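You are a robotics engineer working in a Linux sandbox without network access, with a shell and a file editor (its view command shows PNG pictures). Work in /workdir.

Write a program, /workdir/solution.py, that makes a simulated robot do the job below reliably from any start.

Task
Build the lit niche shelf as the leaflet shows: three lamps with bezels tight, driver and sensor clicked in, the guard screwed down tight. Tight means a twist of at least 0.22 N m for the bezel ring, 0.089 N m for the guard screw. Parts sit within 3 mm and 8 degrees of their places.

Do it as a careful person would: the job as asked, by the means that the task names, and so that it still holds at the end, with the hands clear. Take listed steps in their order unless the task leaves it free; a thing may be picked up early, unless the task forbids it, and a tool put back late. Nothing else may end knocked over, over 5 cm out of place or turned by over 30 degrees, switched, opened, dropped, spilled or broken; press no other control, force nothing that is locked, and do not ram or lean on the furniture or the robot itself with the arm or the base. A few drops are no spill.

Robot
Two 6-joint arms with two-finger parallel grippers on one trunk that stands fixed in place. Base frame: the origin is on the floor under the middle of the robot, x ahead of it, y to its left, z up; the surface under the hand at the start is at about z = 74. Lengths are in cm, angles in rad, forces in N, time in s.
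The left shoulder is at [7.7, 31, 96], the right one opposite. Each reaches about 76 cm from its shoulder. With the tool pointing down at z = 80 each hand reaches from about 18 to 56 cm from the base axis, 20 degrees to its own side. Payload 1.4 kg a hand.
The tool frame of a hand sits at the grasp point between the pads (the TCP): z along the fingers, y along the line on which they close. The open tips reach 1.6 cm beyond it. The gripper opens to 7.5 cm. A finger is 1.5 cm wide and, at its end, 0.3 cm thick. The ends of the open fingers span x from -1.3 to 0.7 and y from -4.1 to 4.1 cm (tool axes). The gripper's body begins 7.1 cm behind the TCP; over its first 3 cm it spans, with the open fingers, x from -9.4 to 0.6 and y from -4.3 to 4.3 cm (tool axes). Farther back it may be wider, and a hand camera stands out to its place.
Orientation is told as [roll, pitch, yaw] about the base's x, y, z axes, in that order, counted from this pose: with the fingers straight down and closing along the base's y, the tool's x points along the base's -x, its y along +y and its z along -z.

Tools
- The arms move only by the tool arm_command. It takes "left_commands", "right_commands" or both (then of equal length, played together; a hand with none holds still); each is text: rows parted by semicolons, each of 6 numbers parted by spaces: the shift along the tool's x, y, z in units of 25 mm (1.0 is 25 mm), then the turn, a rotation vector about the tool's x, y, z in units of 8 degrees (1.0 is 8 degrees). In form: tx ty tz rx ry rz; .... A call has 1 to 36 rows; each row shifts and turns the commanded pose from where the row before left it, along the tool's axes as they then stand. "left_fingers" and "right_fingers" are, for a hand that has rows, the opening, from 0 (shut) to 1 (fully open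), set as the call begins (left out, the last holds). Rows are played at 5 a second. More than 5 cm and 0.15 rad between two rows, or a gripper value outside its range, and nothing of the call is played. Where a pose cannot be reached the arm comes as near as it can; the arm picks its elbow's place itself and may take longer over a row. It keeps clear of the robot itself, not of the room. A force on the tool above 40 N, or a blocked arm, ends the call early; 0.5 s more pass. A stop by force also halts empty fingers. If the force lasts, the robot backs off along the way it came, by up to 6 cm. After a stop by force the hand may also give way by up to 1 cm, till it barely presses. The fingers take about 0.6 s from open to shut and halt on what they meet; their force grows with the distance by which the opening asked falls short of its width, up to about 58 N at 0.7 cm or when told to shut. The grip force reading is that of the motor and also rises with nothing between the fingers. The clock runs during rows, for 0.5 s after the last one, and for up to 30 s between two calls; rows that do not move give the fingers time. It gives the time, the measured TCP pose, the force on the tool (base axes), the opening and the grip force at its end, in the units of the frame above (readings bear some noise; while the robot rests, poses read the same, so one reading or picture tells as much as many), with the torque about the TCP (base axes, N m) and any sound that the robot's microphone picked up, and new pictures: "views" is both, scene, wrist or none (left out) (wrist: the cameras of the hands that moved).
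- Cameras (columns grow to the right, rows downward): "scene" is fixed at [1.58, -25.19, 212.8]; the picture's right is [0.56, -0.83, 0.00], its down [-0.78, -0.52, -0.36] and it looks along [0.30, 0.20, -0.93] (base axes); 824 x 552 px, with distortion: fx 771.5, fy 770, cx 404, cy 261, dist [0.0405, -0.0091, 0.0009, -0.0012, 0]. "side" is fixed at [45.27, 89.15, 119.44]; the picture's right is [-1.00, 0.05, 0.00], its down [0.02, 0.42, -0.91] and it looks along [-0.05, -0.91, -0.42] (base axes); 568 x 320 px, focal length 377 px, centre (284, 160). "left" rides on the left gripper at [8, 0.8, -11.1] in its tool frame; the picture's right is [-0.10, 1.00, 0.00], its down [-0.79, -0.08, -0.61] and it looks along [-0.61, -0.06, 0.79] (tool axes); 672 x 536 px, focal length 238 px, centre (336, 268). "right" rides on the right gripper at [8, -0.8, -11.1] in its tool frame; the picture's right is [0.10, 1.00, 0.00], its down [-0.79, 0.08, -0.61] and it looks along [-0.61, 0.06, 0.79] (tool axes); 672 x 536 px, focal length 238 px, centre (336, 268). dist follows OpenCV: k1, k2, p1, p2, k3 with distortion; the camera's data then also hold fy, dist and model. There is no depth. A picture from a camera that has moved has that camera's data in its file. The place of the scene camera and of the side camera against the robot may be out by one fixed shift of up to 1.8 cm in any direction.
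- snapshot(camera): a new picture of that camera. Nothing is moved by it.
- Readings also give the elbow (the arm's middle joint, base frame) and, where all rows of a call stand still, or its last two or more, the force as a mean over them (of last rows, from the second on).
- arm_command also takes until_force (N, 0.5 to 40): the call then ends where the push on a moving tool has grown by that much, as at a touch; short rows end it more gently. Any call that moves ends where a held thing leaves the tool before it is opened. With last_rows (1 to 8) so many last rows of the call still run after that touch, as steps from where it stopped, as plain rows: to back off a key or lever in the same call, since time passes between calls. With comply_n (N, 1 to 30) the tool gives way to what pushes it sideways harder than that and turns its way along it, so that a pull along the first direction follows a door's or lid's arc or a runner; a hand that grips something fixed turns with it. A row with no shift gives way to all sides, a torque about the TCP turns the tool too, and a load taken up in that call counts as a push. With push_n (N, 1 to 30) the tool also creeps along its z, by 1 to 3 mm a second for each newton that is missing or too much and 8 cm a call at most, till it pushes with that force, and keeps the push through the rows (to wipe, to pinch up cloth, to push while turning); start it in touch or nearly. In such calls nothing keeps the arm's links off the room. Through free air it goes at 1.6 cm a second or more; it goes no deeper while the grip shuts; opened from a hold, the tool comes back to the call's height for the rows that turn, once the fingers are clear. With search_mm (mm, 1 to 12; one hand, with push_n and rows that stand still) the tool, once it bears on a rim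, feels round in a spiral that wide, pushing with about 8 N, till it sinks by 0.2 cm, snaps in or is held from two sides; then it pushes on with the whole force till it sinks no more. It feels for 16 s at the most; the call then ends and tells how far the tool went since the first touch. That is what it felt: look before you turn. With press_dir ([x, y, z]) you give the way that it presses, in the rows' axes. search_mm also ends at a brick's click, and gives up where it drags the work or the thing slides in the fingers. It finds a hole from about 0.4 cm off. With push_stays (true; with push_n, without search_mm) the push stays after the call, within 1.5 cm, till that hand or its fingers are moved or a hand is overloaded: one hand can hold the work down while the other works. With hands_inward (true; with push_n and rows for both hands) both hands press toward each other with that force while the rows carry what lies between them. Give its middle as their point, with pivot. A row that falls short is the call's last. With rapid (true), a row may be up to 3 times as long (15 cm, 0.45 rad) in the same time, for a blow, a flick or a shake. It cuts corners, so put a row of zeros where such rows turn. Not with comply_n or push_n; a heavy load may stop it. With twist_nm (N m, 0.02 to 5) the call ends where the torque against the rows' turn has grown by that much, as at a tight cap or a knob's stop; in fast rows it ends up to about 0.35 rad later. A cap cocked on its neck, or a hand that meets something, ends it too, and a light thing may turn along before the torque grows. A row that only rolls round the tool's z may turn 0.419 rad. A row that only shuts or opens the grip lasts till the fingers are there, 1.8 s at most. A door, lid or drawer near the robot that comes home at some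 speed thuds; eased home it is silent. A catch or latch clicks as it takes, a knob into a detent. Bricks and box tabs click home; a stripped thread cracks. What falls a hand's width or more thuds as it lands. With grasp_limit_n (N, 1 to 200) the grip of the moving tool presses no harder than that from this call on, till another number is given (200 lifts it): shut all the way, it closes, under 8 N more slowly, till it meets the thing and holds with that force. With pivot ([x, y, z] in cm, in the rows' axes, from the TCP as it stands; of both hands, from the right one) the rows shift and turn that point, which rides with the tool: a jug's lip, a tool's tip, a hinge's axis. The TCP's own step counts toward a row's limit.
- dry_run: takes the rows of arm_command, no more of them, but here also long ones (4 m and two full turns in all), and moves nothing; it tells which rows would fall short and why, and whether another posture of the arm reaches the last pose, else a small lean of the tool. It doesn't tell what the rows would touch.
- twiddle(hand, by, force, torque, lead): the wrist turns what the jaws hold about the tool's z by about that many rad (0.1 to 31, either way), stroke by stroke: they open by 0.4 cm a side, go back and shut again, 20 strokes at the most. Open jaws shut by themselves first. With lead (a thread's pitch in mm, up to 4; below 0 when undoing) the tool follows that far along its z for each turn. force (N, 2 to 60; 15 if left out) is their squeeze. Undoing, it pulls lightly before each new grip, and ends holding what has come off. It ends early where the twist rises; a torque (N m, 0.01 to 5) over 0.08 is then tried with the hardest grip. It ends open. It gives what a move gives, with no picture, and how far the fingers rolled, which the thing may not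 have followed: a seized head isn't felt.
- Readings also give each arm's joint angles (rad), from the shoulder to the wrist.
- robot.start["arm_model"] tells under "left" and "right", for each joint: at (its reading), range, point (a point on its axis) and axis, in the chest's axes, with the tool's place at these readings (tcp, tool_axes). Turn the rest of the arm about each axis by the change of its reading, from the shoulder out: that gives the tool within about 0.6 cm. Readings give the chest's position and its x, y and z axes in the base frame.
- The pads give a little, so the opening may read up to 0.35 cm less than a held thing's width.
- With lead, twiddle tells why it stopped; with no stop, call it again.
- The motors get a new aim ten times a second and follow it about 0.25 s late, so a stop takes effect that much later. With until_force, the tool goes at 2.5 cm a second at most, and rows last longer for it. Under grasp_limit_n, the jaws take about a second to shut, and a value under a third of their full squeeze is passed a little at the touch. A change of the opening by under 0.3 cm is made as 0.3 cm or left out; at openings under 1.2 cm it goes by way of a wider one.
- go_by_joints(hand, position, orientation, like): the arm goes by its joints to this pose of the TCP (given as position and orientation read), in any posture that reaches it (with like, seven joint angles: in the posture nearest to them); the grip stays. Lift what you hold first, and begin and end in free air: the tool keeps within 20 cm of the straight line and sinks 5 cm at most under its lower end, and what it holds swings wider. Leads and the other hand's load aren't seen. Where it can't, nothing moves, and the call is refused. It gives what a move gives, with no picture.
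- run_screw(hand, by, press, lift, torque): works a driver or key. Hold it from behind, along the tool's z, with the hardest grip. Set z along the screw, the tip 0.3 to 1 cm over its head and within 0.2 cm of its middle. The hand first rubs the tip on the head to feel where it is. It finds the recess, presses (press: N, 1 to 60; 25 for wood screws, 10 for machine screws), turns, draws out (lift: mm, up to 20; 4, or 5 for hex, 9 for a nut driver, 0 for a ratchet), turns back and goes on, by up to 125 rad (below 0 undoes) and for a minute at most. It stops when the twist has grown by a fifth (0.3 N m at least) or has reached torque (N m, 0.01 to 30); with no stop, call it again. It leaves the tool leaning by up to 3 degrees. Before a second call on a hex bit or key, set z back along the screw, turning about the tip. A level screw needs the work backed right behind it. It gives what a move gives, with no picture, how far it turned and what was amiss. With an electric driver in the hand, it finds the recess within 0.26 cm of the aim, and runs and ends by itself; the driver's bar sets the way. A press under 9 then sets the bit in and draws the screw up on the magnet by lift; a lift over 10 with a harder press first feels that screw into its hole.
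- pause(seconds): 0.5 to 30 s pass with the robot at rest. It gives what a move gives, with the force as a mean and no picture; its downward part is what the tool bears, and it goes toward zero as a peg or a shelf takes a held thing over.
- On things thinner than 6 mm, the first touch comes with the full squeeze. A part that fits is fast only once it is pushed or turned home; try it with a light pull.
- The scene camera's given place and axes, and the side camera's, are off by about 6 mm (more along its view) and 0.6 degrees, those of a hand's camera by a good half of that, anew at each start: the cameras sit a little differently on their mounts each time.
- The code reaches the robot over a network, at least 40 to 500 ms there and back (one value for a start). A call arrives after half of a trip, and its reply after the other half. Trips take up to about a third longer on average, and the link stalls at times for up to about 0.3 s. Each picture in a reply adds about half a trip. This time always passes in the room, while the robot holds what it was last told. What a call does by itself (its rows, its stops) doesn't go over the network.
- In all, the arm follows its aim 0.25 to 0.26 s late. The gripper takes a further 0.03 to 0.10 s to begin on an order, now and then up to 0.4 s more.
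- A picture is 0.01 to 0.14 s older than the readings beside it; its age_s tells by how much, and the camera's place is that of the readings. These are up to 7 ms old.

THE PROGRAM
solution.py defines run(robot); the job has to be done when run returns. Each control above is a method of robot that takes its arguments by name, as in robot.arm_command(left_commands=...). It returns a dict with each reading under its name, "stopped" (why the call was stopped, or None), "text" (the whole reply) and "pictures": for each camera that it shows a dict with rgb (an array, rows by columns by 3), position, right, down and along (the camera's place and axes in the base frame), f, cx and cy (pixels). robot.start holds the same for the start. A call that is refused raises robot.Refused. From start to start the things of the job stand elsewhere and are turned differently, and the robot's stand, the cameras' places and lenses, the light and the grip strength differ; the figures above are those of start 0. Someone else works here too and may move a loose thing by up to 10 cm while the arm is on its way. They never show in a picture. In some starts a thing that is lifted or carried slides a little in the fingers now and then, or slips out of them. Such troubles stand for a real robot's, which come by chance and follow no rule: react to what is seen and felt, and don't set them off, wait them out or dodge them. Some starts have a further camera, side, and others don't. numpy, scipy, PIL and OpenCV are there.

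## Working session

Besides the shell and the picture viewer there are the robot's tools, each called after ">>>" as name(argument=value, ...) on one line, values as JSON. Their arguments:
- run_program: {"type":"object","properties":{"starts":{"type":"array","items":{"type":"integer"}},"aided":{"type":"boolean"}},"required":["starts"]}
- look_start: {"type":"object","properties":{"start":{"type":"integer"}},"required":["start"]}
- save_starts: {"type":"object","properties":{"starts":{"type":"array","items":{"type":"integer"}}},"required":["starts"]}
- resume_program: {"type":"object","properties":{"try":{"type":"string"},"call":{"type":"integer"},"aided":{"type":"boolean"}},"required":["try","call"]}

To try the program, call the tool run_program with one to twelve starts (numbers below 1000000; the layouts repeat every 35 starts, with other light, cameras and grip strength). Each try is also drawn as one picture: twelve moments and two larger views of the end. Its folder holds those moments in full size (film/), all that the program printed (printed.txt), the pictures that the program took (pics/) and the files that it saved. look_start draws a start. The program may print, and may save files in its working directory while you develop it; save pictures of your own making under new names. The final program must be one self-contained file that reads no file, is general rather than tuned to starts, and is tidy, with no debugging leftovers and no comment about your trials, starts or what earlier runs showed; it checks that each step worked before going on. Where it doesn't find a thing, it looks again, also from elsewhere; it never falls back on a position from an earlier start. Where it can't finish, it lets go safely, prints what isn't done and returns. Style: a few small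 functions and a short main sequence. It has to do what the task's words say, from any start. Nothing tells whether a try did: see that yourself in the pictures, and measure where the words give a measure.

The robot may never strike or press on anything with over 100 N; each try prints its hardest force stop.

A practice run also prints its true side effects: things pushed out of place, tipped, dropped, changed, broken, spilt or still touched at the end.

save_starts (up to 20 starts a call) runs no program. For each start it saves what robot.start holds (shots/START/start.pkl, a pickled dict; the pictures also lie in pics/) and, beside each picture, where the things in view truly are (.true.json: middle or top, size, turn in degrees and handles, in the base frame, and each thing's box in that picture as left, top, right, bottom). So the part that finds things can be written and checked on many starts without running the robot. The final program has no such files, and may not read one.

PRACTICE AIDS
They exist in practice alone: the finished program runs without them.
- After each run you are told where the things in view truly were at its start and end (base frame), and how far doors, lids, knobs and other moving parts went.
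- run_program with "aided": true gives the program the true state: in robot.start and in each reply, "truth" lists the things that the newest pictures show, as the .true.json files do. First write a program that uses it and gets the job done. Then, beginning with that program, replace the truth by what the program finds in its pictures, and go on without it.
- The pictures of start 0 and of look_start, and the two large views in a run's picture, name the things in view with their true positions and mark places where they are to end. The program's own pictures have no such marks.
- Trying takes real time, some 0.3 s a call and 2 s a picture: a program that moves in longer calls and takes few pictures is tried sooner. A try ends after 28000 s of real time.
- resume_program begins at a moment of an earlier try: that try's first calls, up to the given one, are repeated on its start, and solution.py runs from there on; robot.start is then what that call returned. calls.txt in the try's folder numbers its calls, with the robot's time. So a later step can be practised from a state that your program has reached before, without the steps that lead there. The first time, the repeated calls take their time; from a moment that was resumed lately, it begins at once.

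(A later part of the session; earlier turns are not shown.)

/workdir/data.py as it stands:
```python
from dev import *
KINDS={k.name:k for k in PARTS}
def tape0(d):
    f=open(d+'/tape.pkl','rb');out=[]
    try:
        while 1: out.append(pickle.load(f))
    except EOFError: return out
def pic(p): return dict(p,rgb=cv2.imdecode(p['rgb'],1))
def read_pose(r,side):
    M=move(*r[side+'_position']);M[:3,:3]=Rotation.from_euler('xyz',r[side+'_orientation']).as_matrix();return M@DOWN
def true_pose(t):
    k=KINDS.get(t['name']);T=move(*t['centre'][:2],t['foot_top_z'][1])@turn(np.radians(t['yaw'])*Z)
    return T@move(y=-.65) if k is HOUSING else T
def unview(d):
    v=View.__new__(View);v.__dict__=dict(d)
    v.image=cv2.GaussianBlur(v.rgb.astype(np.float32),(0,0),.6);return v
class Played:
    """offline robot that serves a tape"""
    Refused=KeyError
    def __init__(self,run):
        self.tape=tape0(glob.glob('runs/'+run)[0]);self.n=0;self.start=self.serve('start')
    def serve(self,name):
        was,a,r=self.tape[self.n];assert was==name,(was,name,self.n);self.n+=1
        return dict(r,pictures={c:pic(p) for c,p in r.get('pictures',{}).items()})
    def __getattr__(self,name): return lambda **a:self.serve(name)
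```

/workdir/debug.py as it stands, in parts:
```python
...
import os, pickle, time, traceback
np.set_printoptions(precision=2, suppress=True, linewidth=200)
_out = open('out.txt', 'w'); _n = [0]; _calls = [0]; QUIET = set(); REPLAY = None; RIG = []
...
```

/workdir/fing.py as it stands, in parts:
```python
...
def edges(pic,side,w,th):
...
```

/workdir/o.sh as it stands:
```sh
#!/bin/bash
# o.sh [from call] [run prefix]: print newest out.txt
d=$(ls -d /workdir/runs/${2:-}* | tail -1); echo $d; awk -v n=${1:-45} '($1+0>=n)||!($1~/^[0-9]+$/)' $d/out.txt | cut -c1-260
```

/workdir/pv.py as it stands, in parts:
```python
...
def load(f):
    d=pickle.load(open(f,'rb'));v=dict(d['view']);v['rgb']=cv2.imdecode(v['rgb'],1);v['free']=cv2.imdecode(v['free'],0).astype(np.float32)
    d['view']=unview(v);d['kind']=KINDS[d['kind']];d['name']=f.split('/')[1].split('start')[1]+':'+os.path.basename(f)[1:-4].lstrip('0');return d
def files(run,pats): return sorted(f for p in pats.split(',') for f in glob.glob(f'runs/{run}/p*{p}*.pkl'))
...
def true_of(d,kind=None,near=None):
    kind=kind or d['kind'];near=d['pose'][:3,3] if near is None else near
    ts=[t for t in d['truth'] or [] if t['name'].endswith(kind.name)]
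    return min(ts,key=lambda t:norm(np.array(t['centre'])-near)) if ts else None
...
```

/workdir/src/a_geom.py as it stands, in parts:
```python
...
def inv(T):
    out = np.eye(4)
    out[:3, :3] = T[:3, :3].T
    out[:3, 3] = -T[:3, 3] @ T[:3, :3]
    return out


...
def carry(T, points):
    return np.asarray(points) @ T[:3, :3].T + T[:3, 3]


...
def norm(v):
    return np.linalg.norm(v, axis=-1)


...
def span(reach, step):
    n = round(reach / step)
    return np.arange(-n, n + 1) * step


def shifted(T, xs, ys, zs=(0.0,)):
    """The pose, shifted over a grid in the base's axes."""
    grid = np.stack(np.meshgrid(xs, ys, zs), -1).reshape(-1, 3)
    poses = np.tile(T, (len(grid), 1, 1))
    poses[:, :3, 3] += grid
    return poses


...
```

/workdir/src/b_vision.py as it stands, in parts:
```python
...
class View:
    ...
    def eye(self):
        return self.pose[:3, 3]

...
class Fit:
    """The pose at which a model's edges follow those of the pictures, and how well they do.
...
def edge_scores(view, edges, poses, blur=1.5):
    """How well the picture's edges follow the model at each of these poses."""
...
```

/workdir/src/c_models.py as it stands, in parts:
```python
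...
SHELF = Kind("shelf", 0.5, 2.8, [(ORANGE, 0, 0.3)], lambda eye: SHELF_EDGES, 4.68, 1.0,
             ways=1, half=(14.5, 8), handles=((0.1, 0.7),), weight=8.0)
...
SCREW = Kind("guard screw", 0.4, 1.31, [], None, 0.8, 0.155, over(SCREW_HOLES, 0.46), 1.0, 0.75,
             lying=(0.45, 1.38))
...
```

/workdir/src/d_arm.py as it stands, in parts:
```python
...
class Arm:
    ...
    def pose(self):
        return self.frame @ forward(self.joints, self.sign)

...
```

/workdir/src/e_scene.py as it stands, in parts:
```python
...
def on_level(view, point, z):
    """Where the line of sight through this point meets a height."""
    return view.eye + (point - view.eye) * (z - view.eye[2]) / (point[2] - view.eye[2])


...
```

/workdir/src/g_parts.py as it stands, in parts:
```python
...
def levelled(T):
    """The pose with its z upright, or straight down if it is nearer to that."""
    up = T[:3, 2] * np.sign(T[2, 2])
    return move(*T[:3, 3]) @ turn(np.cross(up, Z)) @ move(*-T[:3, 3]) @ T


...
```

>>> run_program(starts=[0,1,3,4,6,8,9,16], aided=true)

```text
start 0: the program ran to its end; ended at 896 s after 316 calls; force stops 0; side effects: niche switch on the floor; picture: runs/036_start0/film.png
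truly, at the start (base frame, cm): niche shelf middle [49.8, -0.9, 75.4], turned -8.0 degrees; lamp housing middle [37.5, 40.0, 76.2], turned -90.0 degrees; light module middle [47.8, 38.8, 76.2], turned 115.0 degrees; diffuser middle [61.2, 41.1, 75.3], turned -63.0 degrees; lamp housing middle [37.5, 31.0, 76.2], turned -90.0 degrees; light module middle [48.3, 15.4, 75.2], turned 24.0 degrees; diffuser middle [59.3, 31.1, 75.5], turned 105.0 degrees; lamp housing middle [37.5, 22.0, 76.2], turned -90.0 degrees; light module middle [47.2, 22.0, 76.2], turned -90.0 degrees; diffuser middle [60.9, 17.5, 75.1], turned -72.0 degrees; driver guard middle [51.6, -27.6, 75.5], turned -93.0 degrees; bezel ring middle [37.7, -22.4, 76.0], turned 82.0 degrees; bezel ring middle [36.3, -30.0, 76.0], turned -93.0 degrees; bezel ring middle [32.5, -43.3, 75.7], turned -165.0 degrees; plug-in driver middle [44.6, -25.2, 76.6], turned -93.0 degrees; touch sensor middle [50.3, -47.8, 75.1], turned 146.0 degrees
truly, at the end (base frame, cm): niche shelf middle [33.4, 0.0, 75.4], turned 90.0 degrees; lamp housing middle [37.5, 40.0, 76.2], turned -90.0 degrees; light module middle [47.8, 38.8, 76.2], turned 115.0 degrees; diffuser middle [61.2, 41.1, 75.3], turned -64.0 degrees; lamp housing middle [37.5, 31.0, 76.2], turned -90.0 degrees; light module middle [37.5, -9.7, 77.7], turned 87.0 degrees; diffuser middle [59.3, 31.1, 75.5], turned 105.0 degrees; lamp housing middle [36.9, -9.7, 76.7], turned 89.0 degrees; light module middle [47.2, 22.0, 76.2], turned -90.0 degrees; diffuser middle [37.6, -9.7, 78.6], turned -98.0 degrees; driver guard middle [51.6, -27.6, 75.5], turned -93.0 degrees; bezel ring middle [37.5, -9.7, 78.3], turned -11.0 degrees; bezel ring middle [36.3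, -30.0, 76.0], turned -93.0 degrees; bezel ring middle [32.5, -43.3, 75.7], turned -165.0 degrees; plug-in driver middle [44.6, -25.2, 76.6], turned -93.0 degrees; touch sensor middle [18.5, -64.4, 1.0], turned -85.0 degrees
EXC

start 1: the program ran to its end; ended at 1437 s after 501 calls; force stops 0; side effects: none; picture: runs/036_start1/film.png
truly, at the start (base frame, cm): niche shelf middle [36.1, 4.7, 75.4], turned -86.0 degrees; lamp housing middle [21.6, 46.4, 76.3], turned -97.0 degrees; light module middle [37.2, 45.0, 76.2], turned -90.0 degrees; diffuser middle [51.9, 46.2, 75.2], turned -177.0 degrees; lamp housing middle [42.6, 26.8, 76.2], turned 95.0 degrees; light module middle [53.2, 36.5, 75.2], turned -42.0 degrees; diffuser middle [45.2, 36.0, 75.5], turned -90.0 degrees; lamp housing middle [27.5, 27.0, 76.2], turned -90.0 degrees; light module middle [34.8, 26.6, 76.1], turned -15.0 degrees; diffuser middle [62.3, 27.9, 74.6], turned 95.0 degrees; driver guard middle [41.1, -22.8, 75.5], turned -90.0 degrees; bezel ring middle [26.0, -17.0, 76.0], turned -90.0 degrees; bezel ring middle [50.6, -10.4, 75.6], turned 85.0 degrees; bezel ring middle [21.5, -39.2, 75.7], turned 128.0 degrees; plug-in driver middle [34.0, -20.8, 76.6], turned -90.0 degrees; touch sensor middle [24.3, -25.0, 76.0], turned -169.0 degrees
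truly, at the end (base frame, cm): niche shelf middle [31.2, 3.1, 75.4], turned -89.0 degrees; lamp housing middle [21.5, 46.4, 76.3], turned -97.0 degrees; light module middle [36.4, 53.0, 75.2], turned 60.0 degrees; diffuser middle [51.9, 46.2, 75.2], turned -177.0 degrees; lamp housing middle [42.5, 26.8, 76.2], turned 95.0 degrees; light module middle [53.2, 36.5, 75.2], turned -42.0 degrees; diffuser middle [45.2, 36.0, 75.5], turned -90.0 degrees; lamp housing middle [27.5, 12.6, 76.7], turned -88.0 degrees; light module middle [31.2, 31.2, 76.1], turned -6.0 degrees; diffuser middle [26.9, 12.7, 78.6], turned 126.0 degrees; driver guard middle [35.9, 6.5, 77.4], turned -89.0 degrees; bezel ring middle [26.8, 12.6, 78.3], turned 23.0 degrees; bezel ring middle [50.6, -10.4, 75.6], turned 85.0 degrees; bezel ring middle [21.5, -39.2, 75.7], turned 128.0 degrees; plug-in driver middle [35.9, 6.4, 76.2], turned -89.0 degrees; touch sensor middle [35.8, -42.2, 75.0], turned 127.0 degrees

start 3: the program ran to its end; ended at 98 s after 37 calls; force stops 0; side effects: niche led2 is still touched; picture: runs/036_start3/film.png
truly, at the start (base frame, cm): niche shelf middle [43.4, 1.5, 75.4], turned -2.0 degrees; lamp housing middle [20.3, 42.2, 75.8], turned 110.0 degrees; light module middle [37.4, 39.0, 76.2], turned 83.0 degrees; diffuser middle [50.1, 39.1, 75.5], turned 66.0 degrees; lamp housing middle [27.5, 31.0, 76.2], turned -90.0 degrees; light module middle [37.2, 31.0, 76.2], turned -90.0 degrees; diffuser middle [45.2, 31.0, 75.5], turned -90.0 degrees; lamp housing middle [27.5, 22.0, 76.2], turned -90.0 degrees; light module middle [37.2, 18.0, 75.9], turned -12.0 degrees; diffuser middle [58.3, 19.6, 74.6], turned 152.0 degrees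; driver guard middle [41.1, -27.8, 75.5], turned -90.0 degrees; bezel ring middle [26.8, -15.7, 75.6], turned 66.0 degrees; bezel ring middle [26.0, -31.0, 76.0], turned -90.0 degrees; bezel ring middle [22.3, -41.0, 76.0], turned -104.0 degrees; plug-in driver middle [34.0, -25.8, 76.6], turned -90.0 degrees; touch sensor middle [49.6, -44.6, 75.1], turned 135.0 degrees
truly, at the end (base frame, cm): niche shelf middle [43.4, 1.5, 75.4], turned -2.0 degrees; lamp housing middle [20.3, 42.2, 75.8], turned 110.0 degrees; light module middle [37.4, 39.0, 76.2], turned 83.0 degrees; diffuser middle [50.1, 39.1, 75.5], turned 66.0 degrees; lamp housing middle [27.5, 31.0, 76.2], turned -90.0 degrees; light module middle [37.2, 31.0, 76.2], turned -90.0 degrees; diffuser middle [45.2, 31.0, 75.5], turned -90.0 degrees; lamp housing middle [27.5, 22.0, 76.2], turned -90.0 degrees; light module middle [20.6, -11.3, 80.2], turned 0.0 degrees; diffuser middle [58.3, 19.6, 74.6], turned 152.0 degrees; driver guard middle [41.1, -27.8, 75.5], turned -90.0 degrees; bezel ring middle [26.8, -15.7, 75.6], turned 66.0 degrees; bezel ring middle [26.0, -31.0, 76.0], turned -90.0 degrees; bezel ring middle [22.3, -41.0, 76.0], turned -104.0 degrees; plug-in driver middle [34.0, -25.8, 76.6], turned -90.0 degrees; touch sensor middle [49.6, -44.6, 75.1], turned 135.0 degrees

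start 4: the program ran to its end; ended at 1671 s after 565 calls; force stops 0; side effects: none; picture: runs/036_start4/film.png
truly, at the start (base frame, cm): niche shelf middle [46.4, 7.1, 75.4], turned 13.0 degrees; lamp housing middle [38.3, 52.3, 76.2], turned -92.0 degrees; light module middle [47.1, 52.6, 76.2], turned -2.0 degrees; diffuser middle [58.6, 49.5, 75.5], turned 15.0 degrees; lamp housing middle [38.0, 43.3, 76.2], turned -91.0 degrees; light module middle [47.8, 43.0, 76.2], turned -91.0 degrees; diffuser middle [55.7, 40.6, 75.5], turned 98.0 degrees; lamp housing middle [37.8, 34.3, 76.2], turned -91.0 degrees; light module middle [47.6, 34.0, 76.2], turned -91.0 degrees; diffuser middle [60.4, 29.9, 75.2], turned -88.0 degrees; driver guard middle [52.3, -18.6, 75.5], turned -91.0 degrees; bezel ring middle [38.3, -12.3, 76.0], turned -156.0 degrees; bezel ring middle [37.2, -21.6, 76.0], turned -91.0 degrees; bezel ring middle [40.4, -35.0, 75.9], turned 64.0 degrees; plug-in driver middle [45.3, -16.5, 76.6], turned -91.0 degrees; touch sensor middle [42.7, -26.7, 76.0], turned 117.0 degrees
truly, at the end (base frame, cm): niche shelf middle [33.9, 12.2, 75.4], turned 91.0 degrees; lamp housing middle [37.6, 2.7, 76.7], turned 92.0 degrees; light module middle [47.1, 52.6, 76.2], turned -2.0 degrees; diffuser middle [58.6, 49.5, 75.5], turned 15.0 degrees; lamp housing middle [38.0, 43.3, 76.2], turned -91.0 degrees; light module middle [47.8, 43.0, 76.2], turned -91.0 degrees; diffuser middle [55.7, 40.6, 75.5], turned 98.0 degrees; lamp housing middle [37.8, 34.3, 76.2], turned -91.0 degrees; light module middle [48.0, 13.4, 75.2], turned -30.0 degrees; diffuser middle [38.2, 2.8, 78.6], turned -126.0 degrees; driver guard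 middle [29.2, 9.0, 77.5], turned -89.0 degrees; bezel ring middle [38.2, 2.7, 78.3], turned 18.0 degrees; bezel ring middle [37.2, -21.6, 76.0], turned -91.0 degrees; bezel ring middle [40.4, -35.0, 75.9], turned 64.0 degrees; plug-in driver middle [29.1, 8.9, 76.4], turned 91.0 degrees; touch sensor middle [28.9, 22.9, 76.7], turned -73.0 degrees

start 6: the program ran to its end; ended at 73 s after 28 calls; force stops 0; side effects: none; picture: runs/036_start6/film.png
truly, at the start (base frame, cm): niche shelf middle [52.9, 12.1, 75.4], turned 2.0 degrees; lamp housing middle [41.6, 49.6, 76.2], turned -86.0 degrees; light module middle [50.2, 54.3, 75.5], turned 112.0 degrees; diffuser middle [59.3, 50.7, 75.5], turned -86.0 degrees; lamp housing middle [42.2, 40.6, 76.2], turned -86.0 degrees; light module middle [54.4, 41.4, 76.1], turned 57.0 degrees; diffuser middle [62.8, 41.9, 75.5], turned -23.0 degrees; lamp housing middle [42.8, 31.6, 76.2], turned -86.0 degrees; light module middle [56.0, 32.3, 76.1], turned -114.0 degrees; diffuser middle [62.8, 33.4, 75.5], turned -87.0 degrees; driver guard middle [56.1, -17.8, 75.5], turned -90.0 degrees; bezel ring middle [41.0, -12.0, 76.0], turned -90.0 degrees; bezel ring middle [41.0, -21.0, 76.0], turned -90.0 degrees; bezel ring middle [41.6, -32.8, 76.0], turned 109.0 degrees; plug-in driver middle [48.7, -18.7, 76.6], turned -92.0 degrees; touch sensor middle [49.5, -28.5, 76.1], turned -90.0 degrees
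truly, at the end (base frame, cm): niche shelf middle [52.9, 12.1, 75.4], turned 2.0 degrees; lamp housing middle [41.6, 49.6, 76.2], turned -86.0 degrees; light module middle [50.2, 54.3, 75.5], turned 112.0 degrees; diffuser middle [59.3, 50.7, 75.5], turned -86.0 degrees; lamp housing middle [42.2, 40.6, 76.2], turned -86.0 degrees; light module middle [54.4, 41.4, 76.1], turned 57.0 degrees; diffuser middle [62.8, 41.9, 75.5], turned -23.0 degrees; lamp housing middle [42.8, 31.6, 76.2], turned -86.0 degrees; light module middle [56.0, 32.3, 76.1], turned -114.0 degrees; diffuser middle [62.8, 33.4, 75.5], turned -87.0 degrees; driver guard middle [56.1, -17.8, 75.5], turned -90.0 degrees; bezel ring middle [41.0, -12.0, 76.0], turned -90.0 degrees; bezel ring middle [41.0, -21.0, 76.0], turned -90.0 degrees; bezel ring middle [41.6, -32.8, 76.0], turned 109.0 degrees; plug-in driver middle [48.7, -18.7, 76.6], turned -92.0 degrees; touch sensor middle [49.5, -28.5, 76.1], turned -90.0 degrees

start 8: the program ran to its end; ended at 1211 s after 471 calls; force stops 0; side effects: none; picture: runs/036_start8/film.png
truly, at the start (base frame, cm): niche shelf middle [45.8, -0.8, 75.4], turned -89.0 degrees; lamp housing middle [32.0, 44.4, 76.1], turned -117.0 degrees; light module middle [47.8, 44.1, 75.8], turned -171.0 degrees; diffuser middle [55.2, 40.0, 75.5], turned -90.0 degrees; lamp housing middle [37.5, 31.0, 76.2], turned -90.0 degrees; light module middle [56.5, 33.3, 76.1], turned 100.0 degrees; diffuser middle [53.7, 24.6, 75.5], turned -103.0 degrees; lamp housing middle [37.5, 22.0, 76.2], turned -90.0 degrees; light module middle [59.3, 14.2, 75.2], turned -146.0 degrees; diffuser middle [67.7, 21.9, 74.6], turned 164.0 degrees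; driver guard middle [51.1, -33.8, 75.5], turned 97.0 degrees; bezel ring middle [60.3, -15.3, 75.1], turned 116.0 degrees; bezel ring middle [36.0, -31.0, 76.0], turned -90.0 degrees; bezel ring middle [34.0, -44.2, 75.9], turned -29.0 degrees; plug-in driver middle [44.0, -25.8, 76.6], turned -90.0 degrees; touch sensor middle [33.1, -37.1, 76.0], turned -36.0 degrees
truly, at the end (base frame, cm): niche shelf middle [33.6, 0.2, 75.4], turned -90.0 degrees; lamp housing middle [32.0, 44.4, 76.1], turned -117.0 degrees; light module middle [47.8, 44.1, 75.8], turned -171.0 degrees; diffuser middle [55.2, 40.0, 75.5], turned -90.0 degrees; lamp housing middle [37.5, 31.0, 76.2], turned -90.0 degrees; light module middle [56.5, 33.3, 76.1], turned 100.0 degrees; diffuser middle [53.7, 24.6, 75.5], turned -103.0 degrees; lamp housing middle [29.9, 9.8, 76.7], turned -90.0 degrees; light module middle [29.3, 9.8, 77.7], turned -93.0 degrees; diffuser middle [29.2, 9.9, 78.6], turned -37.0 degrees; driver guard middle [38.4, 3.5, 77.4], turned -90.0 degrees; bezel ring middle [60.3, -15.3, 75.1], turned 116.0 degrees; bezel ring middle [29.3, 9.8, 78.3], turned -125.0 degrees; bezel ring middle [34.0, -44.2, 75.9], turned -29.0 degrees; plug-in driver middle [38.3, 3.4, 76.2], turned -90.0 degrees; touch sensor middle [38.4, -10.6, 76.7], turned -54.0 degrees

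start 9: the program ran to its end; ended at 1259 s after 429 calls; force stops 0; side effects: none; picture: runs/036_start9/film.png
truly, at the start (base frame, cm): niche shelf middle [49.2, 6.3, 75.4], turned -5.0 degrees; lamp housing middle [37.7, 50.9, 76.2], turned -90.0 degrees; light module middle [47.5, 50.8, 76.2], turned -90.0 degrees; diffuser middle [60.2, 50.6, 75.5], turned 119.0 degrees; lamp housing middle [37.7, 41.9, 76.2], turned -90.0 degrees; light module middle [47.3, 43.9, 76.2], turned 81.0 degrees; diffuser middle [58.8, 41.0, 75.5], turned -18.0 degrees; lamp housing middle [37.6, 32.9, 76.2], turned -90.0 degrees; light module middle [62.4, 24.9, 75.2], turned 14.0 degrees; diffuser middle [55.4, 32.8, 75.5], turned -90.0 degrees; driver guard middle [50.3, -22.2, 75.5], turned -82.0 degrees; bezel ring middle [36.0, -12.0, 76.0], turned -90.0 degrees; bezel ring middle [37.0, -20.0, 76.0], turned -66.0 degrees; bezel ring middle [33.6, -33.8, 75.8], turned -143.0 degrees; plug-in driver middle [44.0, -15.8, 76.6], turned -90.0 degrees; touch sensor middle [41.8, -32.4, 76.0], turned -95.0 degrees
truly, at the end (base frame, cm): niche shelf middle [33.9, 10.7, 75.4], turned 90.0 degrees; lamp housing middle [37.7, 50.9, 76.2], turned -90.0 degrees; light module middle [47.5, 50.8, 76.2], turned -90.0 degrees; diffuser middle [60.2, 50.6, 75.5], turned 119.0 degrees; lamp housing middle [37.5, 1.1, 76.7], turned 90.0 degrees; light module middle [47.3, 43.9, 76.2], turned 81.0 degrees; diffuser middle [58.8, 41.0, 75.5], turned -18.0 degrees; lamp housing middle [37.7, 32.9, 76.2], turned -90.0 degrees; light module middle [38.1, 1.1, 77.7], turned -89.0 degrees; diffuser middle [38.2, 1.1, 78.6], turned -149.0 degrees; driver guard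 middle [29.1, 7.4, 77.4], turned -90.0 degrees; bezel ring middle [38.1, 1.1, 78.3], turned -56.0 degrees; bezel ring middle [37.0, -20.0, 76.0], turned -66.0 degrees; bezel ring middle [32.1, -40.7, 75.1], turned -144.0 degrees; plug-in driver middle [29.1, 7.4, 76.2], turned 90.0 degrees; touch sensor middle [28.0, -13.4, 75.1], turned -66.0 degrees

start 16: the program ran to its end; ended at 73 s after 28 calls; force stops 0; side effects: none; picture: runs/036_start16/film.png
truly, at the start (base frame, cm): niche shelf middle [33.7, 4.5, 75.4], turned -88.0 degrees; lamp housing middle [27.3, 47.6, 76.2], turned -90.0 degrees; light module middle [38.0, 45.5, 76.1], turned 177.0 degrees; diffuser middle [52.2, 43.3, 75.1], turned -137.0 degrees; lamp housing middle [27.3, 38.7, 76.2], turned -90.0 degrees; light module middle [37.1, 38.7, 76.2], turned -90.0 degrees; diffuser middle [45.1, 38.7, 75.5], turned -90.0 degrees; lamp housing middle [27.4, 29.7, 76.2], turned -90.0 degrees; light module middle [37.1, 29.7, 76.2], turned -90.0 degrees; diffuser middle [49.3, 26.3, 75.2], turned -125.0 degrees; driver guard middle [41.2, -25.5, 75.5], turned -89.0 degrees; bezel ring middle [26.0, -17.0, 76.0], turned -90.0 degrees; bezel ring middle [26.0, -26.0, 76.0], turned -90.0 degrees; bezel ring middle [27.9, -34.4, 76.0], turned -167.0 degrees; plug-in driver middle [34.0, -20.8, 76.6], turned -90.0 degrees; touch sensor middle [41.3, -37.6, 76.0], turned -137.0 degrees
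truly, at the end (base frame, cm): niche shelf middle [33.7, 4.5, 75.4], turned -88.0 degrees; lamp housing middle [27.3, 47.6, 76.2], turned -90.0 degrees; light module middle [38.0, 45.5, 76.1], turned 177.0 degrees; diffuser middle [52.2, 43.3, 75.1], turned -137.0 degrees; lamp housing middle [27.3, 38.7, 76.2], turned -90.0 degrees; light module middle [37.1, 38.7, 76.2], turned -90.0 degrees; diffuser middle [45.1, 38.7, 75.5], turned -90.0 degrees; lamp housing middle [27.4, 29.7, 76.2], turned -90.0 degrees; light module middle [37.1, 29.7, 76.2], turned -90.0 degrees; diffuser middle [49.3, 26.3, 75.2], turned -125.0 degrees; driver guard middle [41.2, -25.5, 75.5], turned -89.0 degrees; bezel ring middle [26.0, -17.0, 76.0], turned -90.0 degrees; bezel ring middle [26.0, -26.0, 76.0], turned -90.0 degrees; bezel ring middle [27.9, -34.4, 76.0], turned -167.0 degrees; plug-in driver middle [34.0, -20.8, 76.6], turned -90.0 degrees; touch sensor middle [41.3, -37.6, 76.0], turned -137.0 degrees
```

```bash
cd /workdir && cat > s.sh <<'E'
#!/bin/bash
# s.sh runprefix : summary of stages and troubles
for d in $(ls -d /workdir/runs/$1* | sort -t t -k3 -n); do echo "--- $(basename $d)"; grep -h '##\|TROUBLE\|Error\|  !' $d/out.txt | grep -v "${2:-zzzz}" | sed 's/  */ /g' | cut -c1-${3:-150} | awk '/ OK /{printf "%s ", $0; n=1; next} {if(n)print ""; n=0; print} END{if(n)print ""}' | sed 's/## //g; s/ OK / ok /g'; done
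E
chmod +x s.sh; ./s.sh 036
```

```text
--- 036_start0
 50 shelf ok 99  77 lamp housing 0 ok 71 
 134 TROUBLE the light module does not go in
 169 light module 0 ok 262  194 diffuser 0 ok 62 
 205 TROUBLE the fingers met something beside the bezel ring
 235 bezel ring 0 ok 104 
 262 ! 766.5 right ['stopped in row 12 (right hand): the held thing left the tool; the commanded pose is now the measured one']
 266 fasten 0 ok 128 
 277 TROUBLE the fingers met something beside the touch sensor
 296 TROUBLE the touch sensor has moved in the fingers
 306 ! 875.4 right ["right hand out of reach, approached as far as the arm can: row 2 (row 2: the arm would meet the robot's body; short by 0.7 cm and
 306 touch sensor 0 FAILED the right arm was stopped: None
 307 ! 876.4 right ["right hand out of reach, approached as far as the arm can: row 1 (row 1: the arm would meet the robot's body; short by 3.1 cm and
 307 TROUBLE the right arm was stopped: None
 309 ! 878.8 right ["right hand out of reach, approached as far as the arm can: row 1 (row 1: the arm would meet the robot's body; short by 1.0 cm and
 309 plug-in driver 0 FAILED the right arm was stopped: None
 310 ! 879.8 right ["right hand out of reach, approached as far as the arm can: row 1 (row 1: the arm would meet the robot's body; short by 3.2 cm and
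 310 TROUBLE the right arm was stopped: None
 312 ! 886.8 right ["right hand out of reach, approached as far as the arm can: row 1 (row 1: the arm would meet the robot's body; short by 1.4 cm and
 312 driver guard 0 FAILED the right arm was stopped: None
 313 ! 887.8 right ["right hand out of reach, approached as far as the arm can: row 1 (row 1: the arm would meet the robot's body; short by 3.3 cm and
 313 TROUBLE the right arm was stopped: None
 315 ! 894.8 right ["right hand out of reach, approached as far as the arm can: row 1 (row 1: the arm would meet the robot's body; short by 0.9 cm and
 315 guard screw 0 FAILED the right arm was stopped: None
 316 ! 895.8 right ["right hand out of reach, approached as far as the arm can: row 1 (row 1: the arm would meet the robot's body; short by 3.1 cm and
--- 036_start1
 48 shelf ok 88  74 lamp housing 0 ok 64 
 129 TROUBLE the light module does not go in
 189 TROUBLE the light module does not go in
 198 light module 0 FAILED the light module does not go in
 223 diffuser 0 ok 61  247 bezel ring 0 ok 59 
 275 ! 828.9 left ['stopped in row 27 (left hand): the held thing left the tool; the commanded pose is now the measured one']
 279 fasten 0 ok 142 
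 315 TROUBLE the shelf is not where it was
 368 ! 1087.8 right ["right hand out of reach, approached as far as the arm can: row 8 (row 8: the arm would meet the robot's body; short by 0.6 cm an
 368 TROUBLE the right arm was stopped: None
 370 ! 1090.1 right ["right hand out of reach, approached as far as the arm can: row 1 (row 1: the arm would meet the robot's body; short by 1.0 cm an
 370 touch sensor 0 FAILED the right arm was stopped: None
 407 plug-in driver 0 ok 102 
 421 ! 1226.9 left ['heard: snap']
 424 fasten 0 ok 39  450 driver guard 0 ok 67 
 480 ! 1390.0 left ['stopped in row 13 (left hand): the held thing left the tool; the commanded pose is now the measured one']
 480 TROUBLE the left arm was stopped: stopped in row 13 (left hand): the held thing left the tool; the commanded pose is now the measured one
 496 ! 1428.9 right ["right hand out of reach, approached as far as the arm can: row 9 (row 9: the arm would meet the robot's body; short by 1.7 cm an
 496 TROUBLE the right arm was stopped: None
 499 guard screw 0 FAILED the right arm was stopped: None
--- 036_start3
 33 ! 90.8 left ["left hand out of reach, approached as far as the arm can: row 7 (row 7: the arm would meet the robot's body; short by 0.3 cm and 0.0
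 33 TROUBLE the left arm was stopped: None
 37 ! 98.3 left ["left hand out of reach, approached as far as the arm can: row 11 (row 11: the arm would meet the robot's body; short by 2.1 cm and 0
 37 shelf FAILED the left arm was stopped: None
--- 036_start4
 48 shelf ok 91  86 lamp housing 0 ok 112 
 139 TROUBLE the light module does not go in
 200 TROUBLE the light module does not go in
 209 light module 0 FAILED the light module does not go in
 235 diffuser 0 ok 69  259 bezel ring 0 ok 65 
 286 ! 903.7 left ['stopped in row 17 (left hand): the held thing left the tool; the commanded pose is now the measured one']
 290 fasten 0 ok 142 
 346 TROUBLE the touch sensor does not sit right
 402 touch sensor 0 ok 321 
 414 ! 1255.6 left ['heard: snap']
 417 fasten 0 ok 30  443 plug-in driver 0 ok 72 
 461 TROUBLE the plug-in driver does not click in
 464 fasten 0 FAILED the plug-in driver does not click in
 488 TROUBLE the shelf is not where it was
 524 TROUBLE the shelf is not where it was
 527 driver guard 0 FAILED the shelf is not where it was
 542 TROUBLE the guard screw is not where it was
 560 TROUBLE the guard screw is not where it was
 563 guard screw 0 FAILED the guard screw is not where it was
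--- 036_start6
 25 TROUBLE the shelf is not where it was
 28 shelf FAILED the shelf is not where it was
--- 036_start8
 50 shelf ok 95 
 78 TROUBLE the shelf is not where it was
 113 lamp housing 0 ok 156  140 light module 0 ok 72 
 184 TROUBLE the shelf is not where it was
 196 TROUBLE the diffuser is not where it was
 199 diffuser 0 FAILED the diffuser is not where it was
 224 TROUBLE the shelf is not where it was
 252 bezel ring 0 ok 118 
 281 ! 754.0 left ['stopped in row 16 (left hand): the held thing left the tool; the commanded pose is now the measured one']
 285 fasten 0 ok 135  319 touch sensor 0 ok 84 
 329 ! 863.5 right ['heard: snap']
 332 fasten 0 ok 25 
 370 TROUBLE the plug-in driver does not sit right
 399 plug-in driver 0 ok 167 
 409 ! 1056.8 left ['heard: snap']
 412 fasten 0 ok 27  437 driver guard 0 ok 63 
 450 TROUBLE the guard screw is not where it was
 466 TROUBLE the guard screw is not where it was
 469 guard screw 0 FAILED the guard screw is not where it was
--- 036_start9
 50 shelf ok 101  100 lamp housing 0 ok 151  127 light module 0 ok 74 
 148 TROUBLE the diffuser has moved in the fingers
 183 diffuser 0 ok 144 
 198 ! 556.6 right ['stopped in row 4 (right hand): the held thing left the tool; the commanded pose is now the measured one']
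 198 TROUBLE the right arm was stopped: stopped in row 4 (right hand): the held thing left the tool; the commanded pose is now the measured one
 226 bezel ring 0 ok 110 
 254 ! 761.8 left ['stopped in row 12 (left hand): the held thing left the tool; the commanded pose is now the measured one']
 258 fasten 0 ok 142 
 278 ! 827.3 right ["right hand out of reach, approached as far as the arm can: row 14 (row 14: the arm would meet the robot's body; short by 0.4 cm a
 278 TROUBLE the right arm was stopped: None
 303 TROUBLE the fingers did not get the touch sensor
 306 touch sensor 0 FAILED the fingers did not get the touch sensor
 334 plug-in driver 0 ok 80 
 345 ! 1009.4 left ['heard: snap']
 348 fasten 0 ok 31  373 driver guard 0 ok 68  406 guard screw 0 ok 96 
 423 ! 1246.2 left ['stopped in row 4 (left hand): the torque grew by the amount asked; the commanded pose is now the measured one']
 427 fasten 0 ok 73 
--- 036_start16
 25 TROUBLE the shelf is not where it was
 28 shelf FAILED the shelf is not where it was
```

```bash
cd /workdir && ./o.sh 0 036_start6 | tail -32; ./o.sh 15 036_start16 | tail -14; ./o.sh 15 036_start3 | grep -v 'learn\|shelf 1.2'
```

```text
/workdir/runs/036_start6
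   0    camera left 0.9324324324324325 [ 0.15 -0.07 -0.33  0.    0.    0.  ]
   0    camera right 0.9256756756756757 [ 0.29 -0.    0.01  0.    0.    0.  ]
   3    scene shelf 0.9170731707317074
   5    shelf 1.2 330 0.96
   5    learn left [-0.5   4.49 -0.96 -2.17 -0.16  0.89] [-0.01  0.01 -0.03 -0.04 -0.    0.  ]
   7    shelf 1.2 359 0.94
   7    learn left [ 0.22 -0.61 -0.26  0.08  0.01  0.09] [ 0.04 -0.14 -0.1   0.03 -0.    0.01]
   9    shelf 1.2 320 0.98
   9    learn left [-0.36 -0.97 -0.46 -0.05 -0.29  0.1 ] [-0.04 -0.2  -0.19 -0.09 -0.13  0.02]
  13    shelf 1.2 94 0.28
  13    shelf 3 313 0.92
  13    learn right [-4.76 -5.14  7.47  2.51  1.66 -6.57] [-0.1   0.01 -0.03  0.05  0.05 -0.01]
  15    shelf 1.2 368 0.9
  15    learn right [-0.13  1.04  0.26 -0.14 -0.06 -0.1 ] [-0.    0.24  0.07 -0.05 -0.01 -0.01]
  17    shelf 1.2 350 0.96
  17    learn right [ 0.1   1.01 -1.12 -0.04 -0.24 -0.18] [ 0.03  0.24 -0.32  0.05 -0.11 -0.04]
  17 ===== shelf at 43
  17    goal [38.    9.83 76.8 ] 1.5707963267948966 from [52.82 12.12 76.8 ] 0.03616092274394775
  20    plan shelf [52.82 12.12 76.8 ] tilt 0.0 right direct 15.2 best 15.2 take 4.0 hand tilt 48.0 None
  22    track shelf 0.95 [0.21 0.11 0.04] tilt 0.0
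  23    rehearse [-2.28 -2.74 -4.54 -0.36  0.55  0.13]
  24    rehearse [ 0.28 -0.65  2.95  0.17 -0.14 -0.04]
  25    track shelf 0.49 [-0.2   0.29 -0.03] tilt 0.0
  25    TROUBLE the shelf is not where it was
  28 ## shelf FAILED the shelf is not where it was
/workdir/runs/036_start16
  15    shelf 1.2 306 0.97
  15    learn right [ 0.16  0.68 -0.1  -0.01 -0.09  0.04] [ 0.04  0.17 -0.04 -0.01 -0.05  0.01]
  17    shelf 1.2 340 0.93
  17    learn right [-1.26 -0.8   0.17  0.12 -0.22  0.08] [-0.28 -0.22  0.06  0.08 -0.12  0.01]
  17 ===== shelf at 41
  17    goal [32.    6.13 76.8 ] -1.5707963267948966 from [33.53  4.44 76.8 ] -1.540078559278095
  20    plan shelf [33.53  4.44 76.8 ] tilt 0.0 left direct 0.0 best 0.0 take 0.0 hand tilt 0.0 None
  22    track shelf 0.95 [-0.01  0.03 -0.05] tilt 0.0
  23    rehearse [ 1.11 -1.29  2.2  -0.6  -0.2  -0.25]
  24    rehearse [-0.8   1.59 -1.39  0.26  0.26  0.12]
  25    track shelf 0.5 [-0.13 -0.13  0.01] tilt 0.0
  25    TROUBLE the shelf is not where it was
  28 ## shelf FAILED the shelf is not where it was
/workdir/runs/036_start3
  17 ===== shelf at 46
  17    goal [32.    0.28 76.8 ] 1.5707963267948966 from [43.28  1.31 76.8 ] -0.04139319149050977
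  22    examine light module left [36.97 17.   75.2 ] 0.9 [0.27 0.92 0.52] tilt 47.0
  22    plan light module [37.11 17.06 76.54] tilt 47.0 left direct inf best 5.4 take 0.7 hand tilt 23.0 [22.75 -2.25 76.4 ]
  24    track light module 0.89 [-0.21 -0.13  0.09] tilt 47.0
  25    rehearse [ 0.2   0.29  0.91 -0.36  0.11  0.07]
  26    track light module 0.84 [ 0.   -0.   -0.07] tilt 47.0
  27    lowered [ 0.56  0.36  0.77 -0.3  -0.33  0.19]
  29    shut 4.11 27.1
  32    load False 0.81 57 [ 0.7   0.14 -2.44  0.17  0.22  0.2 ]
  33    ! 90.8 left ["left hand out of reach, approached as far as the arm can: row 7 (row 7: the arm would meet the robot's body; short by 0.3 cm and 0.0 rad)"]
  33    TROUBLE the left arm was stopped: None
  37    ! 98.3 left ["left hand out of reach, approached as far as the arm can: row 11 (row 11: the arm would meet the robot's body; short by 2.1 cm and 0.0 rad)"]
  37 ## shelf FAILED the left arm was stopped: None
```

```bash
cd /workdir && ./o.sh 48 036_start1 | grep -v 'learn\|shelf 1.2' | awk '$1<200' | sed 's/  */ /g' | cut -c1-170
```

```text
/workdir/runs/036_start16
```

```bash
cd /workdir && cat > o.sh <<'E'
#!/bin/bash
# o.sh run_start from to [exclude regex]: print out.txt of runs/<run>_start<n>, e.g. o.sh 036_1 48 200
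d=/workdir/runs/${1%_*}_start${1#*_}; awk -v n=${2:-0} -v m=${3:-99999} '(($1+0>=n)&&($1+0<=m))||!($1~/^[0-9]+$/)' $d/out.txt | grep -v "${4:-learn\|shelf 1.2}" | sed 's/  */ /g; s/\[ /[/g; s/ \]/]/g' | cut -c1-${5:-170}
E
sed -i 's/precision=2/precision=1/' debug.py; ./o.sh 036_1 74 130
```

```text
 74 track lamp housing 0.86 [0.02 -0.03 -0.11] tilt 0.0
 74 check lamp housing [-0.34 -0.12 0.] -1.083209722498708 [0.11 0.03 0.28]
 74 ## lamp housing 0 OK 64
 74 ===== light module 0 at 197
 79 examine light module left [34.59 26.66 76.1] 0.33 [0.24 -0.17 1.6] tilt 46.0
 81 examine light module left [37.08 45.07 76.1] 0.99 [0.16 -0.14 0.2] tilt 0.0
 81 plan light module [37.25 44.93 77.5] tilt 0.0 left direct 0.0 best 0.0 take 0.0 hand tilt 0.0 None
 83 track light module 0.99 [-0.02 0.07 -0.04] tilt 0.0
 84 rehearse [1.06 0.2 2.08 0.05 -0.39 0.09]
 85 rehearse [0.48 -0.02 -0.43 -0.34 -0.29 -0.28]
 86 track light module 0.98 [-0.04 0.02 0.15] tilt 0.0
 87 lowered [-0.71 0.34 0.69 -0.09 0.13 0.32]
 89 shut 4.05 26.5
 92 load False 0.93 67 [-0.38 0.09 -1.02 -0.49 -0.8 -0.07]
 93 rehearse [-0.54 -0.89 -0.85 -0.07 0.33 0.04]
 94 rehearse [0.83 -0.19 1.53 -0.22 -0.3 -0.19]
 95 rehearse [-0. -0.12 0.49 0. -0.11 0.17]
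 96 load False 0.96 69 [0.3 -0.06 -0.35 0.15 0.99 -0.28]
 97 off seat [-0.68 0.41 2.11] [0.16 0.02 0.22]
 99 load False 0.94 68 [0.5 0.05 -0.67 -0.29 0.72 -0.37]
 99 off seat [-1.67 0.76 3.18] [0.71 -0.98 0.4]
 100 rehearse [-0.56 -0.51 0.17 -0.05 -0.06 -0.15]
 101 rehearse [-0.12 0.71 -1. 0.17 0.4 -0.2]
 102 rehearse [0.32 -0.14 0.39 -0.23 -0.02 0.06]
 103 load False 0.93 67 [-0.02 -0.01 0.05 -0.03 0.23 -0.14]
 104 off seat [1.65 -0.37 10.88] [-0.1 0.11 0.25]
 106 load False 0.93 67 [-0.53 -0.02 0.4 0.04 -3.33 -0.06]
 106 off seat [0.04 -0.15 9.82] [-2.83 1.68 -0.04]
 107 rehearse [0.31 -1.2 -1.02 0.03 -0.02 -0.]
 108 rehearse [0.21 0.01 1.24 -0.38 -0.17 0.02]
 109 load False 0.92 66 [0.16 -0.06 -0.14 0.43 0.7 -0.12]
 110 off seat [-0.1 0.98 2.11] [0.13 0.09 0.17]
 112 load False 0.92 66 [0.48 0.05 -0.57 -0.19 0.9 -0.3]
 112 off seat [-2.19 0.91 3.54] [0.76 -1.33 -0.09]
 113 rehearse [0.37 -0.39 1.11 -0.08 -0.23 0.13]
 114 load False 0.92 66 [0.12 -0.05 -0.13 0.27 0.34 -0.]
 115 off seat [1.83 -0.15 10.76] [-0.01 0.34 0.13]
 117 load False 0.97 70 [-0.23 0.02 0.16 -0.02 -1.13 -0.07]
 117 off seat [0.95 -1.26 10.92] [-0.89 0.62 -0.3]
 118 rehearse [-0.09 0.69 0.09 0.18 0.21 -0.03]
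 119 load False 0.96 69 [-0.19 -0. 0.21 -0.09 -0.32 0.02]
 120 off seat [-0.06 1.39 2.43] [0.35 -0.13 0.12]
 122 load False 0.94 68 [0.44 0.03 -0.54 -0.18 0.95 -0.32]
 122 off seat [-2.27 1.08 3.17] [1.23 -1.17 0.08]
 123 rehearse [-1.06 -0.12 0.44 0.01 0.02 0.06]
 124 rehearse [1.45 -0.6 1.08 -0.19 -0.12 -0.11]
 125 rehearse [0.66 0.61 0.74 -0.03 0.04 -0.11]
 126 load False 0.92 66 [-0.09 -0.02 0.09 0.22 -0.27 0.15]
 127 off seat [-0.99 0.02 3.05] [-0.02 -0.18 0.16]
 129 load False 0.92 66 [0.47 0.08 -0.52 -0.2 1.13 -0.4]
 129 off seat [-2.46 1.17 3.97] [1.32 -1.26 -0.21]
 129 TROUBLE the light module does not go in
```

```bash
cd /workdir && python3 pv.py '036_start1' '00[89]*sight_module,010*sight_module' 5 300 70; ls runs/036_start1/*module* | wc -l
```

```text
33
```

```bash
cd /workdir && cat > t38.py <<'E'
from pv import *
import collections
R=collections.defaultdict(list)
for f in files(sys.argv[1],'examine,high,hover,check'):
    d=load(f);k=d['kind']
    if k in (SCREW,SHELF): continue
    t=true_of(d)
    if t is None or t['tilt']>2: continue
    T=true_pose(t);v=d['view']
    if norm((T-d['pose'])[:2,3])>1.5: continue
    G=d['pose'].copy();G[:3,3]=T[:3,3];G=levelled(G)
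    poses=shifted(G,span(.6,.1),span(.6,.1));G=poses[np.argmax(edge_scores(v,k.edges(carry(inv(G),v.eye)),poses))]
    fit=Fit([v],k.edges,G,[.5,.5,.5,.006,.006,.2 if k.ways else 1e-4],(4,3,2,2,2))
    if fit.share<.7: continue
    P=fit.pose[:3,3];dz=P[2]-T[2,3];lat=(on_level(v,P,T[2,3])-T[:3,3])
    ray=(T[:3,3]-v.eye);a=ray[:2]/norm(ray[:2])
    R[k.name,f.split('_')[-2]].append((dz*10,100*dz/(v.eye[2]-T[2,3]),lat[:2]@a*10,np.cross(np.r_[a,0],lat)[2]*10,v.eye[2]-T[2,3],int(d['name'].split(':')[0])))
for key in sorted(R):
    a=np.array(R[key]);print(key,len(a),'dz,%,along,across,h',a[:,:5].mean(0).round(1),'sd',a[:,:4].std(0).round(1))
E
python3 t38.py '036*'
```

```text
('bezel ring', 'check') 10 dz,%,along,across,h [-1.6 -1.1 -0.1  0.2 14.2] sd [0.4 0.3 2.  0.8]
('bezel ring', 'examine') 8 dz,%,along,across,h [-2.4 -1.5 -1.2 -0.4 16. ] sd [1.  0.6 0.6 1.8]
('bezel ring', 'high') 8 dz,%,along,across,h [-2.5 -1.5 -0.7  0.4 16.3] sd [1.  0.7 0.7 1.4]
('bezel ring', 'hover') 8 dz,%,along,across,h [-2.3 -1.8 -0.9  0.3 13. ] sd [1.2 0.9 0.5 0.9]
('diffuser', 'check') 4 dz,%,along,across,h [ 0.  -0.1  0.3  0.8 10.7] sd [0.7 0.6 1.4 1. ]
('diffuser', 'examine') 5 dz,%,along,across,h [-0.  -0.1 -1.3  1.  13.9] sd [0.9 0.7 1.6 0.5]
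('diffuser', 'high') 5 dz,%,along,across,h [-0.1 -0.2 -0.6  0.6 14.6] sd [0.7 0.6 1.9 1. ]
('diffuser', 'hover') 5 dz,%,along,across,h [-0.2 -0.3 -1.6 -0.1 11. ] sd [0.7 0.7 1.4 1.3]
('driver guard', 'check') 3 dz,%,along,across,h [-0.4 -0.3  0.6  1.6 14. ] sd [0.  0.  1.2 1.1]
('driver guard', 'examine') 5 dz,%,along,across,h [-0.4 -0.3  0.3 -2.5 15.3] sd [1.1 0.7 0.6 3.9]
('driver guard', 'high') 5 dz,%,along,across,h [-1.1 -0.7 -0.4 -2.5 16.3] sd [1.  0.6 2.7 2.8]
('driver guard', 'hover') 5 dz,%,along,across,h [-1.3 -1.  -0.2 -2.4 12.6] sd [1.3 1.  2.6 2.6]
('lamp housing', 'check') 5 dz,%,along,across,h [-0.5 -0.4 -0.6  1.  15.2] sd [0.6 0.4 0.9 0.7]
('lamp housing', 'examine') 6 dz,%,along,across,h [-1.5 -0.9 -1.2  0.2 15.7] sd [0.6 0.4 0.6 0.8]
('lamp housing', 'high') 6 dz,%,along,across,h [-0.9 -0.5 -1.1  0.3 16.3] sd [0.4 0.3 0.6 0.8]
('lamp housing', 'hover') 6 dz,%,along,across,h [-1.8 -1.4 -1.8  0.  13.1] sd [0.7 0.5 0.9 0.6]
('light module', 'check') 3 dz,%,along,across,h [ 0.8  0.4  0.1 -0.6 13.8] sd [0.9 0.6 1.5 0.6]
('light module', 'examine') 8 dz,%,along,across,h [ 1.   0.6  0.4  1.  14.6] sd [0.8 0.5 1.2 1.2]
('light module', 'high') 8 dz,%,along,across,h [ 0.9  0.5  0.5 -0.1 16.2] sd [0.5 0.3 1.3 1.1]
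('light module', 'hover') 8 dz,%,along,across,h [ 1.   0.8  0.3 -0.4 12.9] sd [0.6 0.5 1.1 1.1]
('plug-in driver', 'check') 8 dz,%,along,across,h [ 2.1  1.4 -0.9  0.4 15.6] sd [0.3 0.2 1.6 1. ]
('plug-in driver', 'examine') 5 dz,%,along,across,h [ 1.4  0.9  0.4 -0.8 15.2] sd [0.7 0.4 0.8 2.3]
('plug-in driver', 'high') 5 dz,%,along,across,h [ 1.7  1.   1.   0.2 16.7] sd [1.3 0.8 1.7 0.4]
('plug-in driver', 'hover') 5 dz,%,along,across,h [ 1.1  0.8  0.8  0.2 13.5] sd [1.1 0.8 1.7 0.4]
('touch sensor', 'check') 4 dz,%,along,across,h [ 6.1  4.   0.4 -1.2 15.6] sd [3.3 2.2 0.9 2.3]
('touch sensor', 'examine') 6 dz,%,along,across,h [ 2.9  1.8 -0.6 -1.4 15.6] sd [4.2 2.7 0.4 1.6]
('touch sensor', 'high') 6 dz,%,along,across,h [ 1.4  0.9  0.2  0.7 16.9] sd [2.  1.3 1.4 2. ]
('touch sensor', 'hover') 5 dz,%,along,across,h [ 5.   3.9  1.   0.9 13.2] sd [4.9 3.8 1.5 1.8]
```

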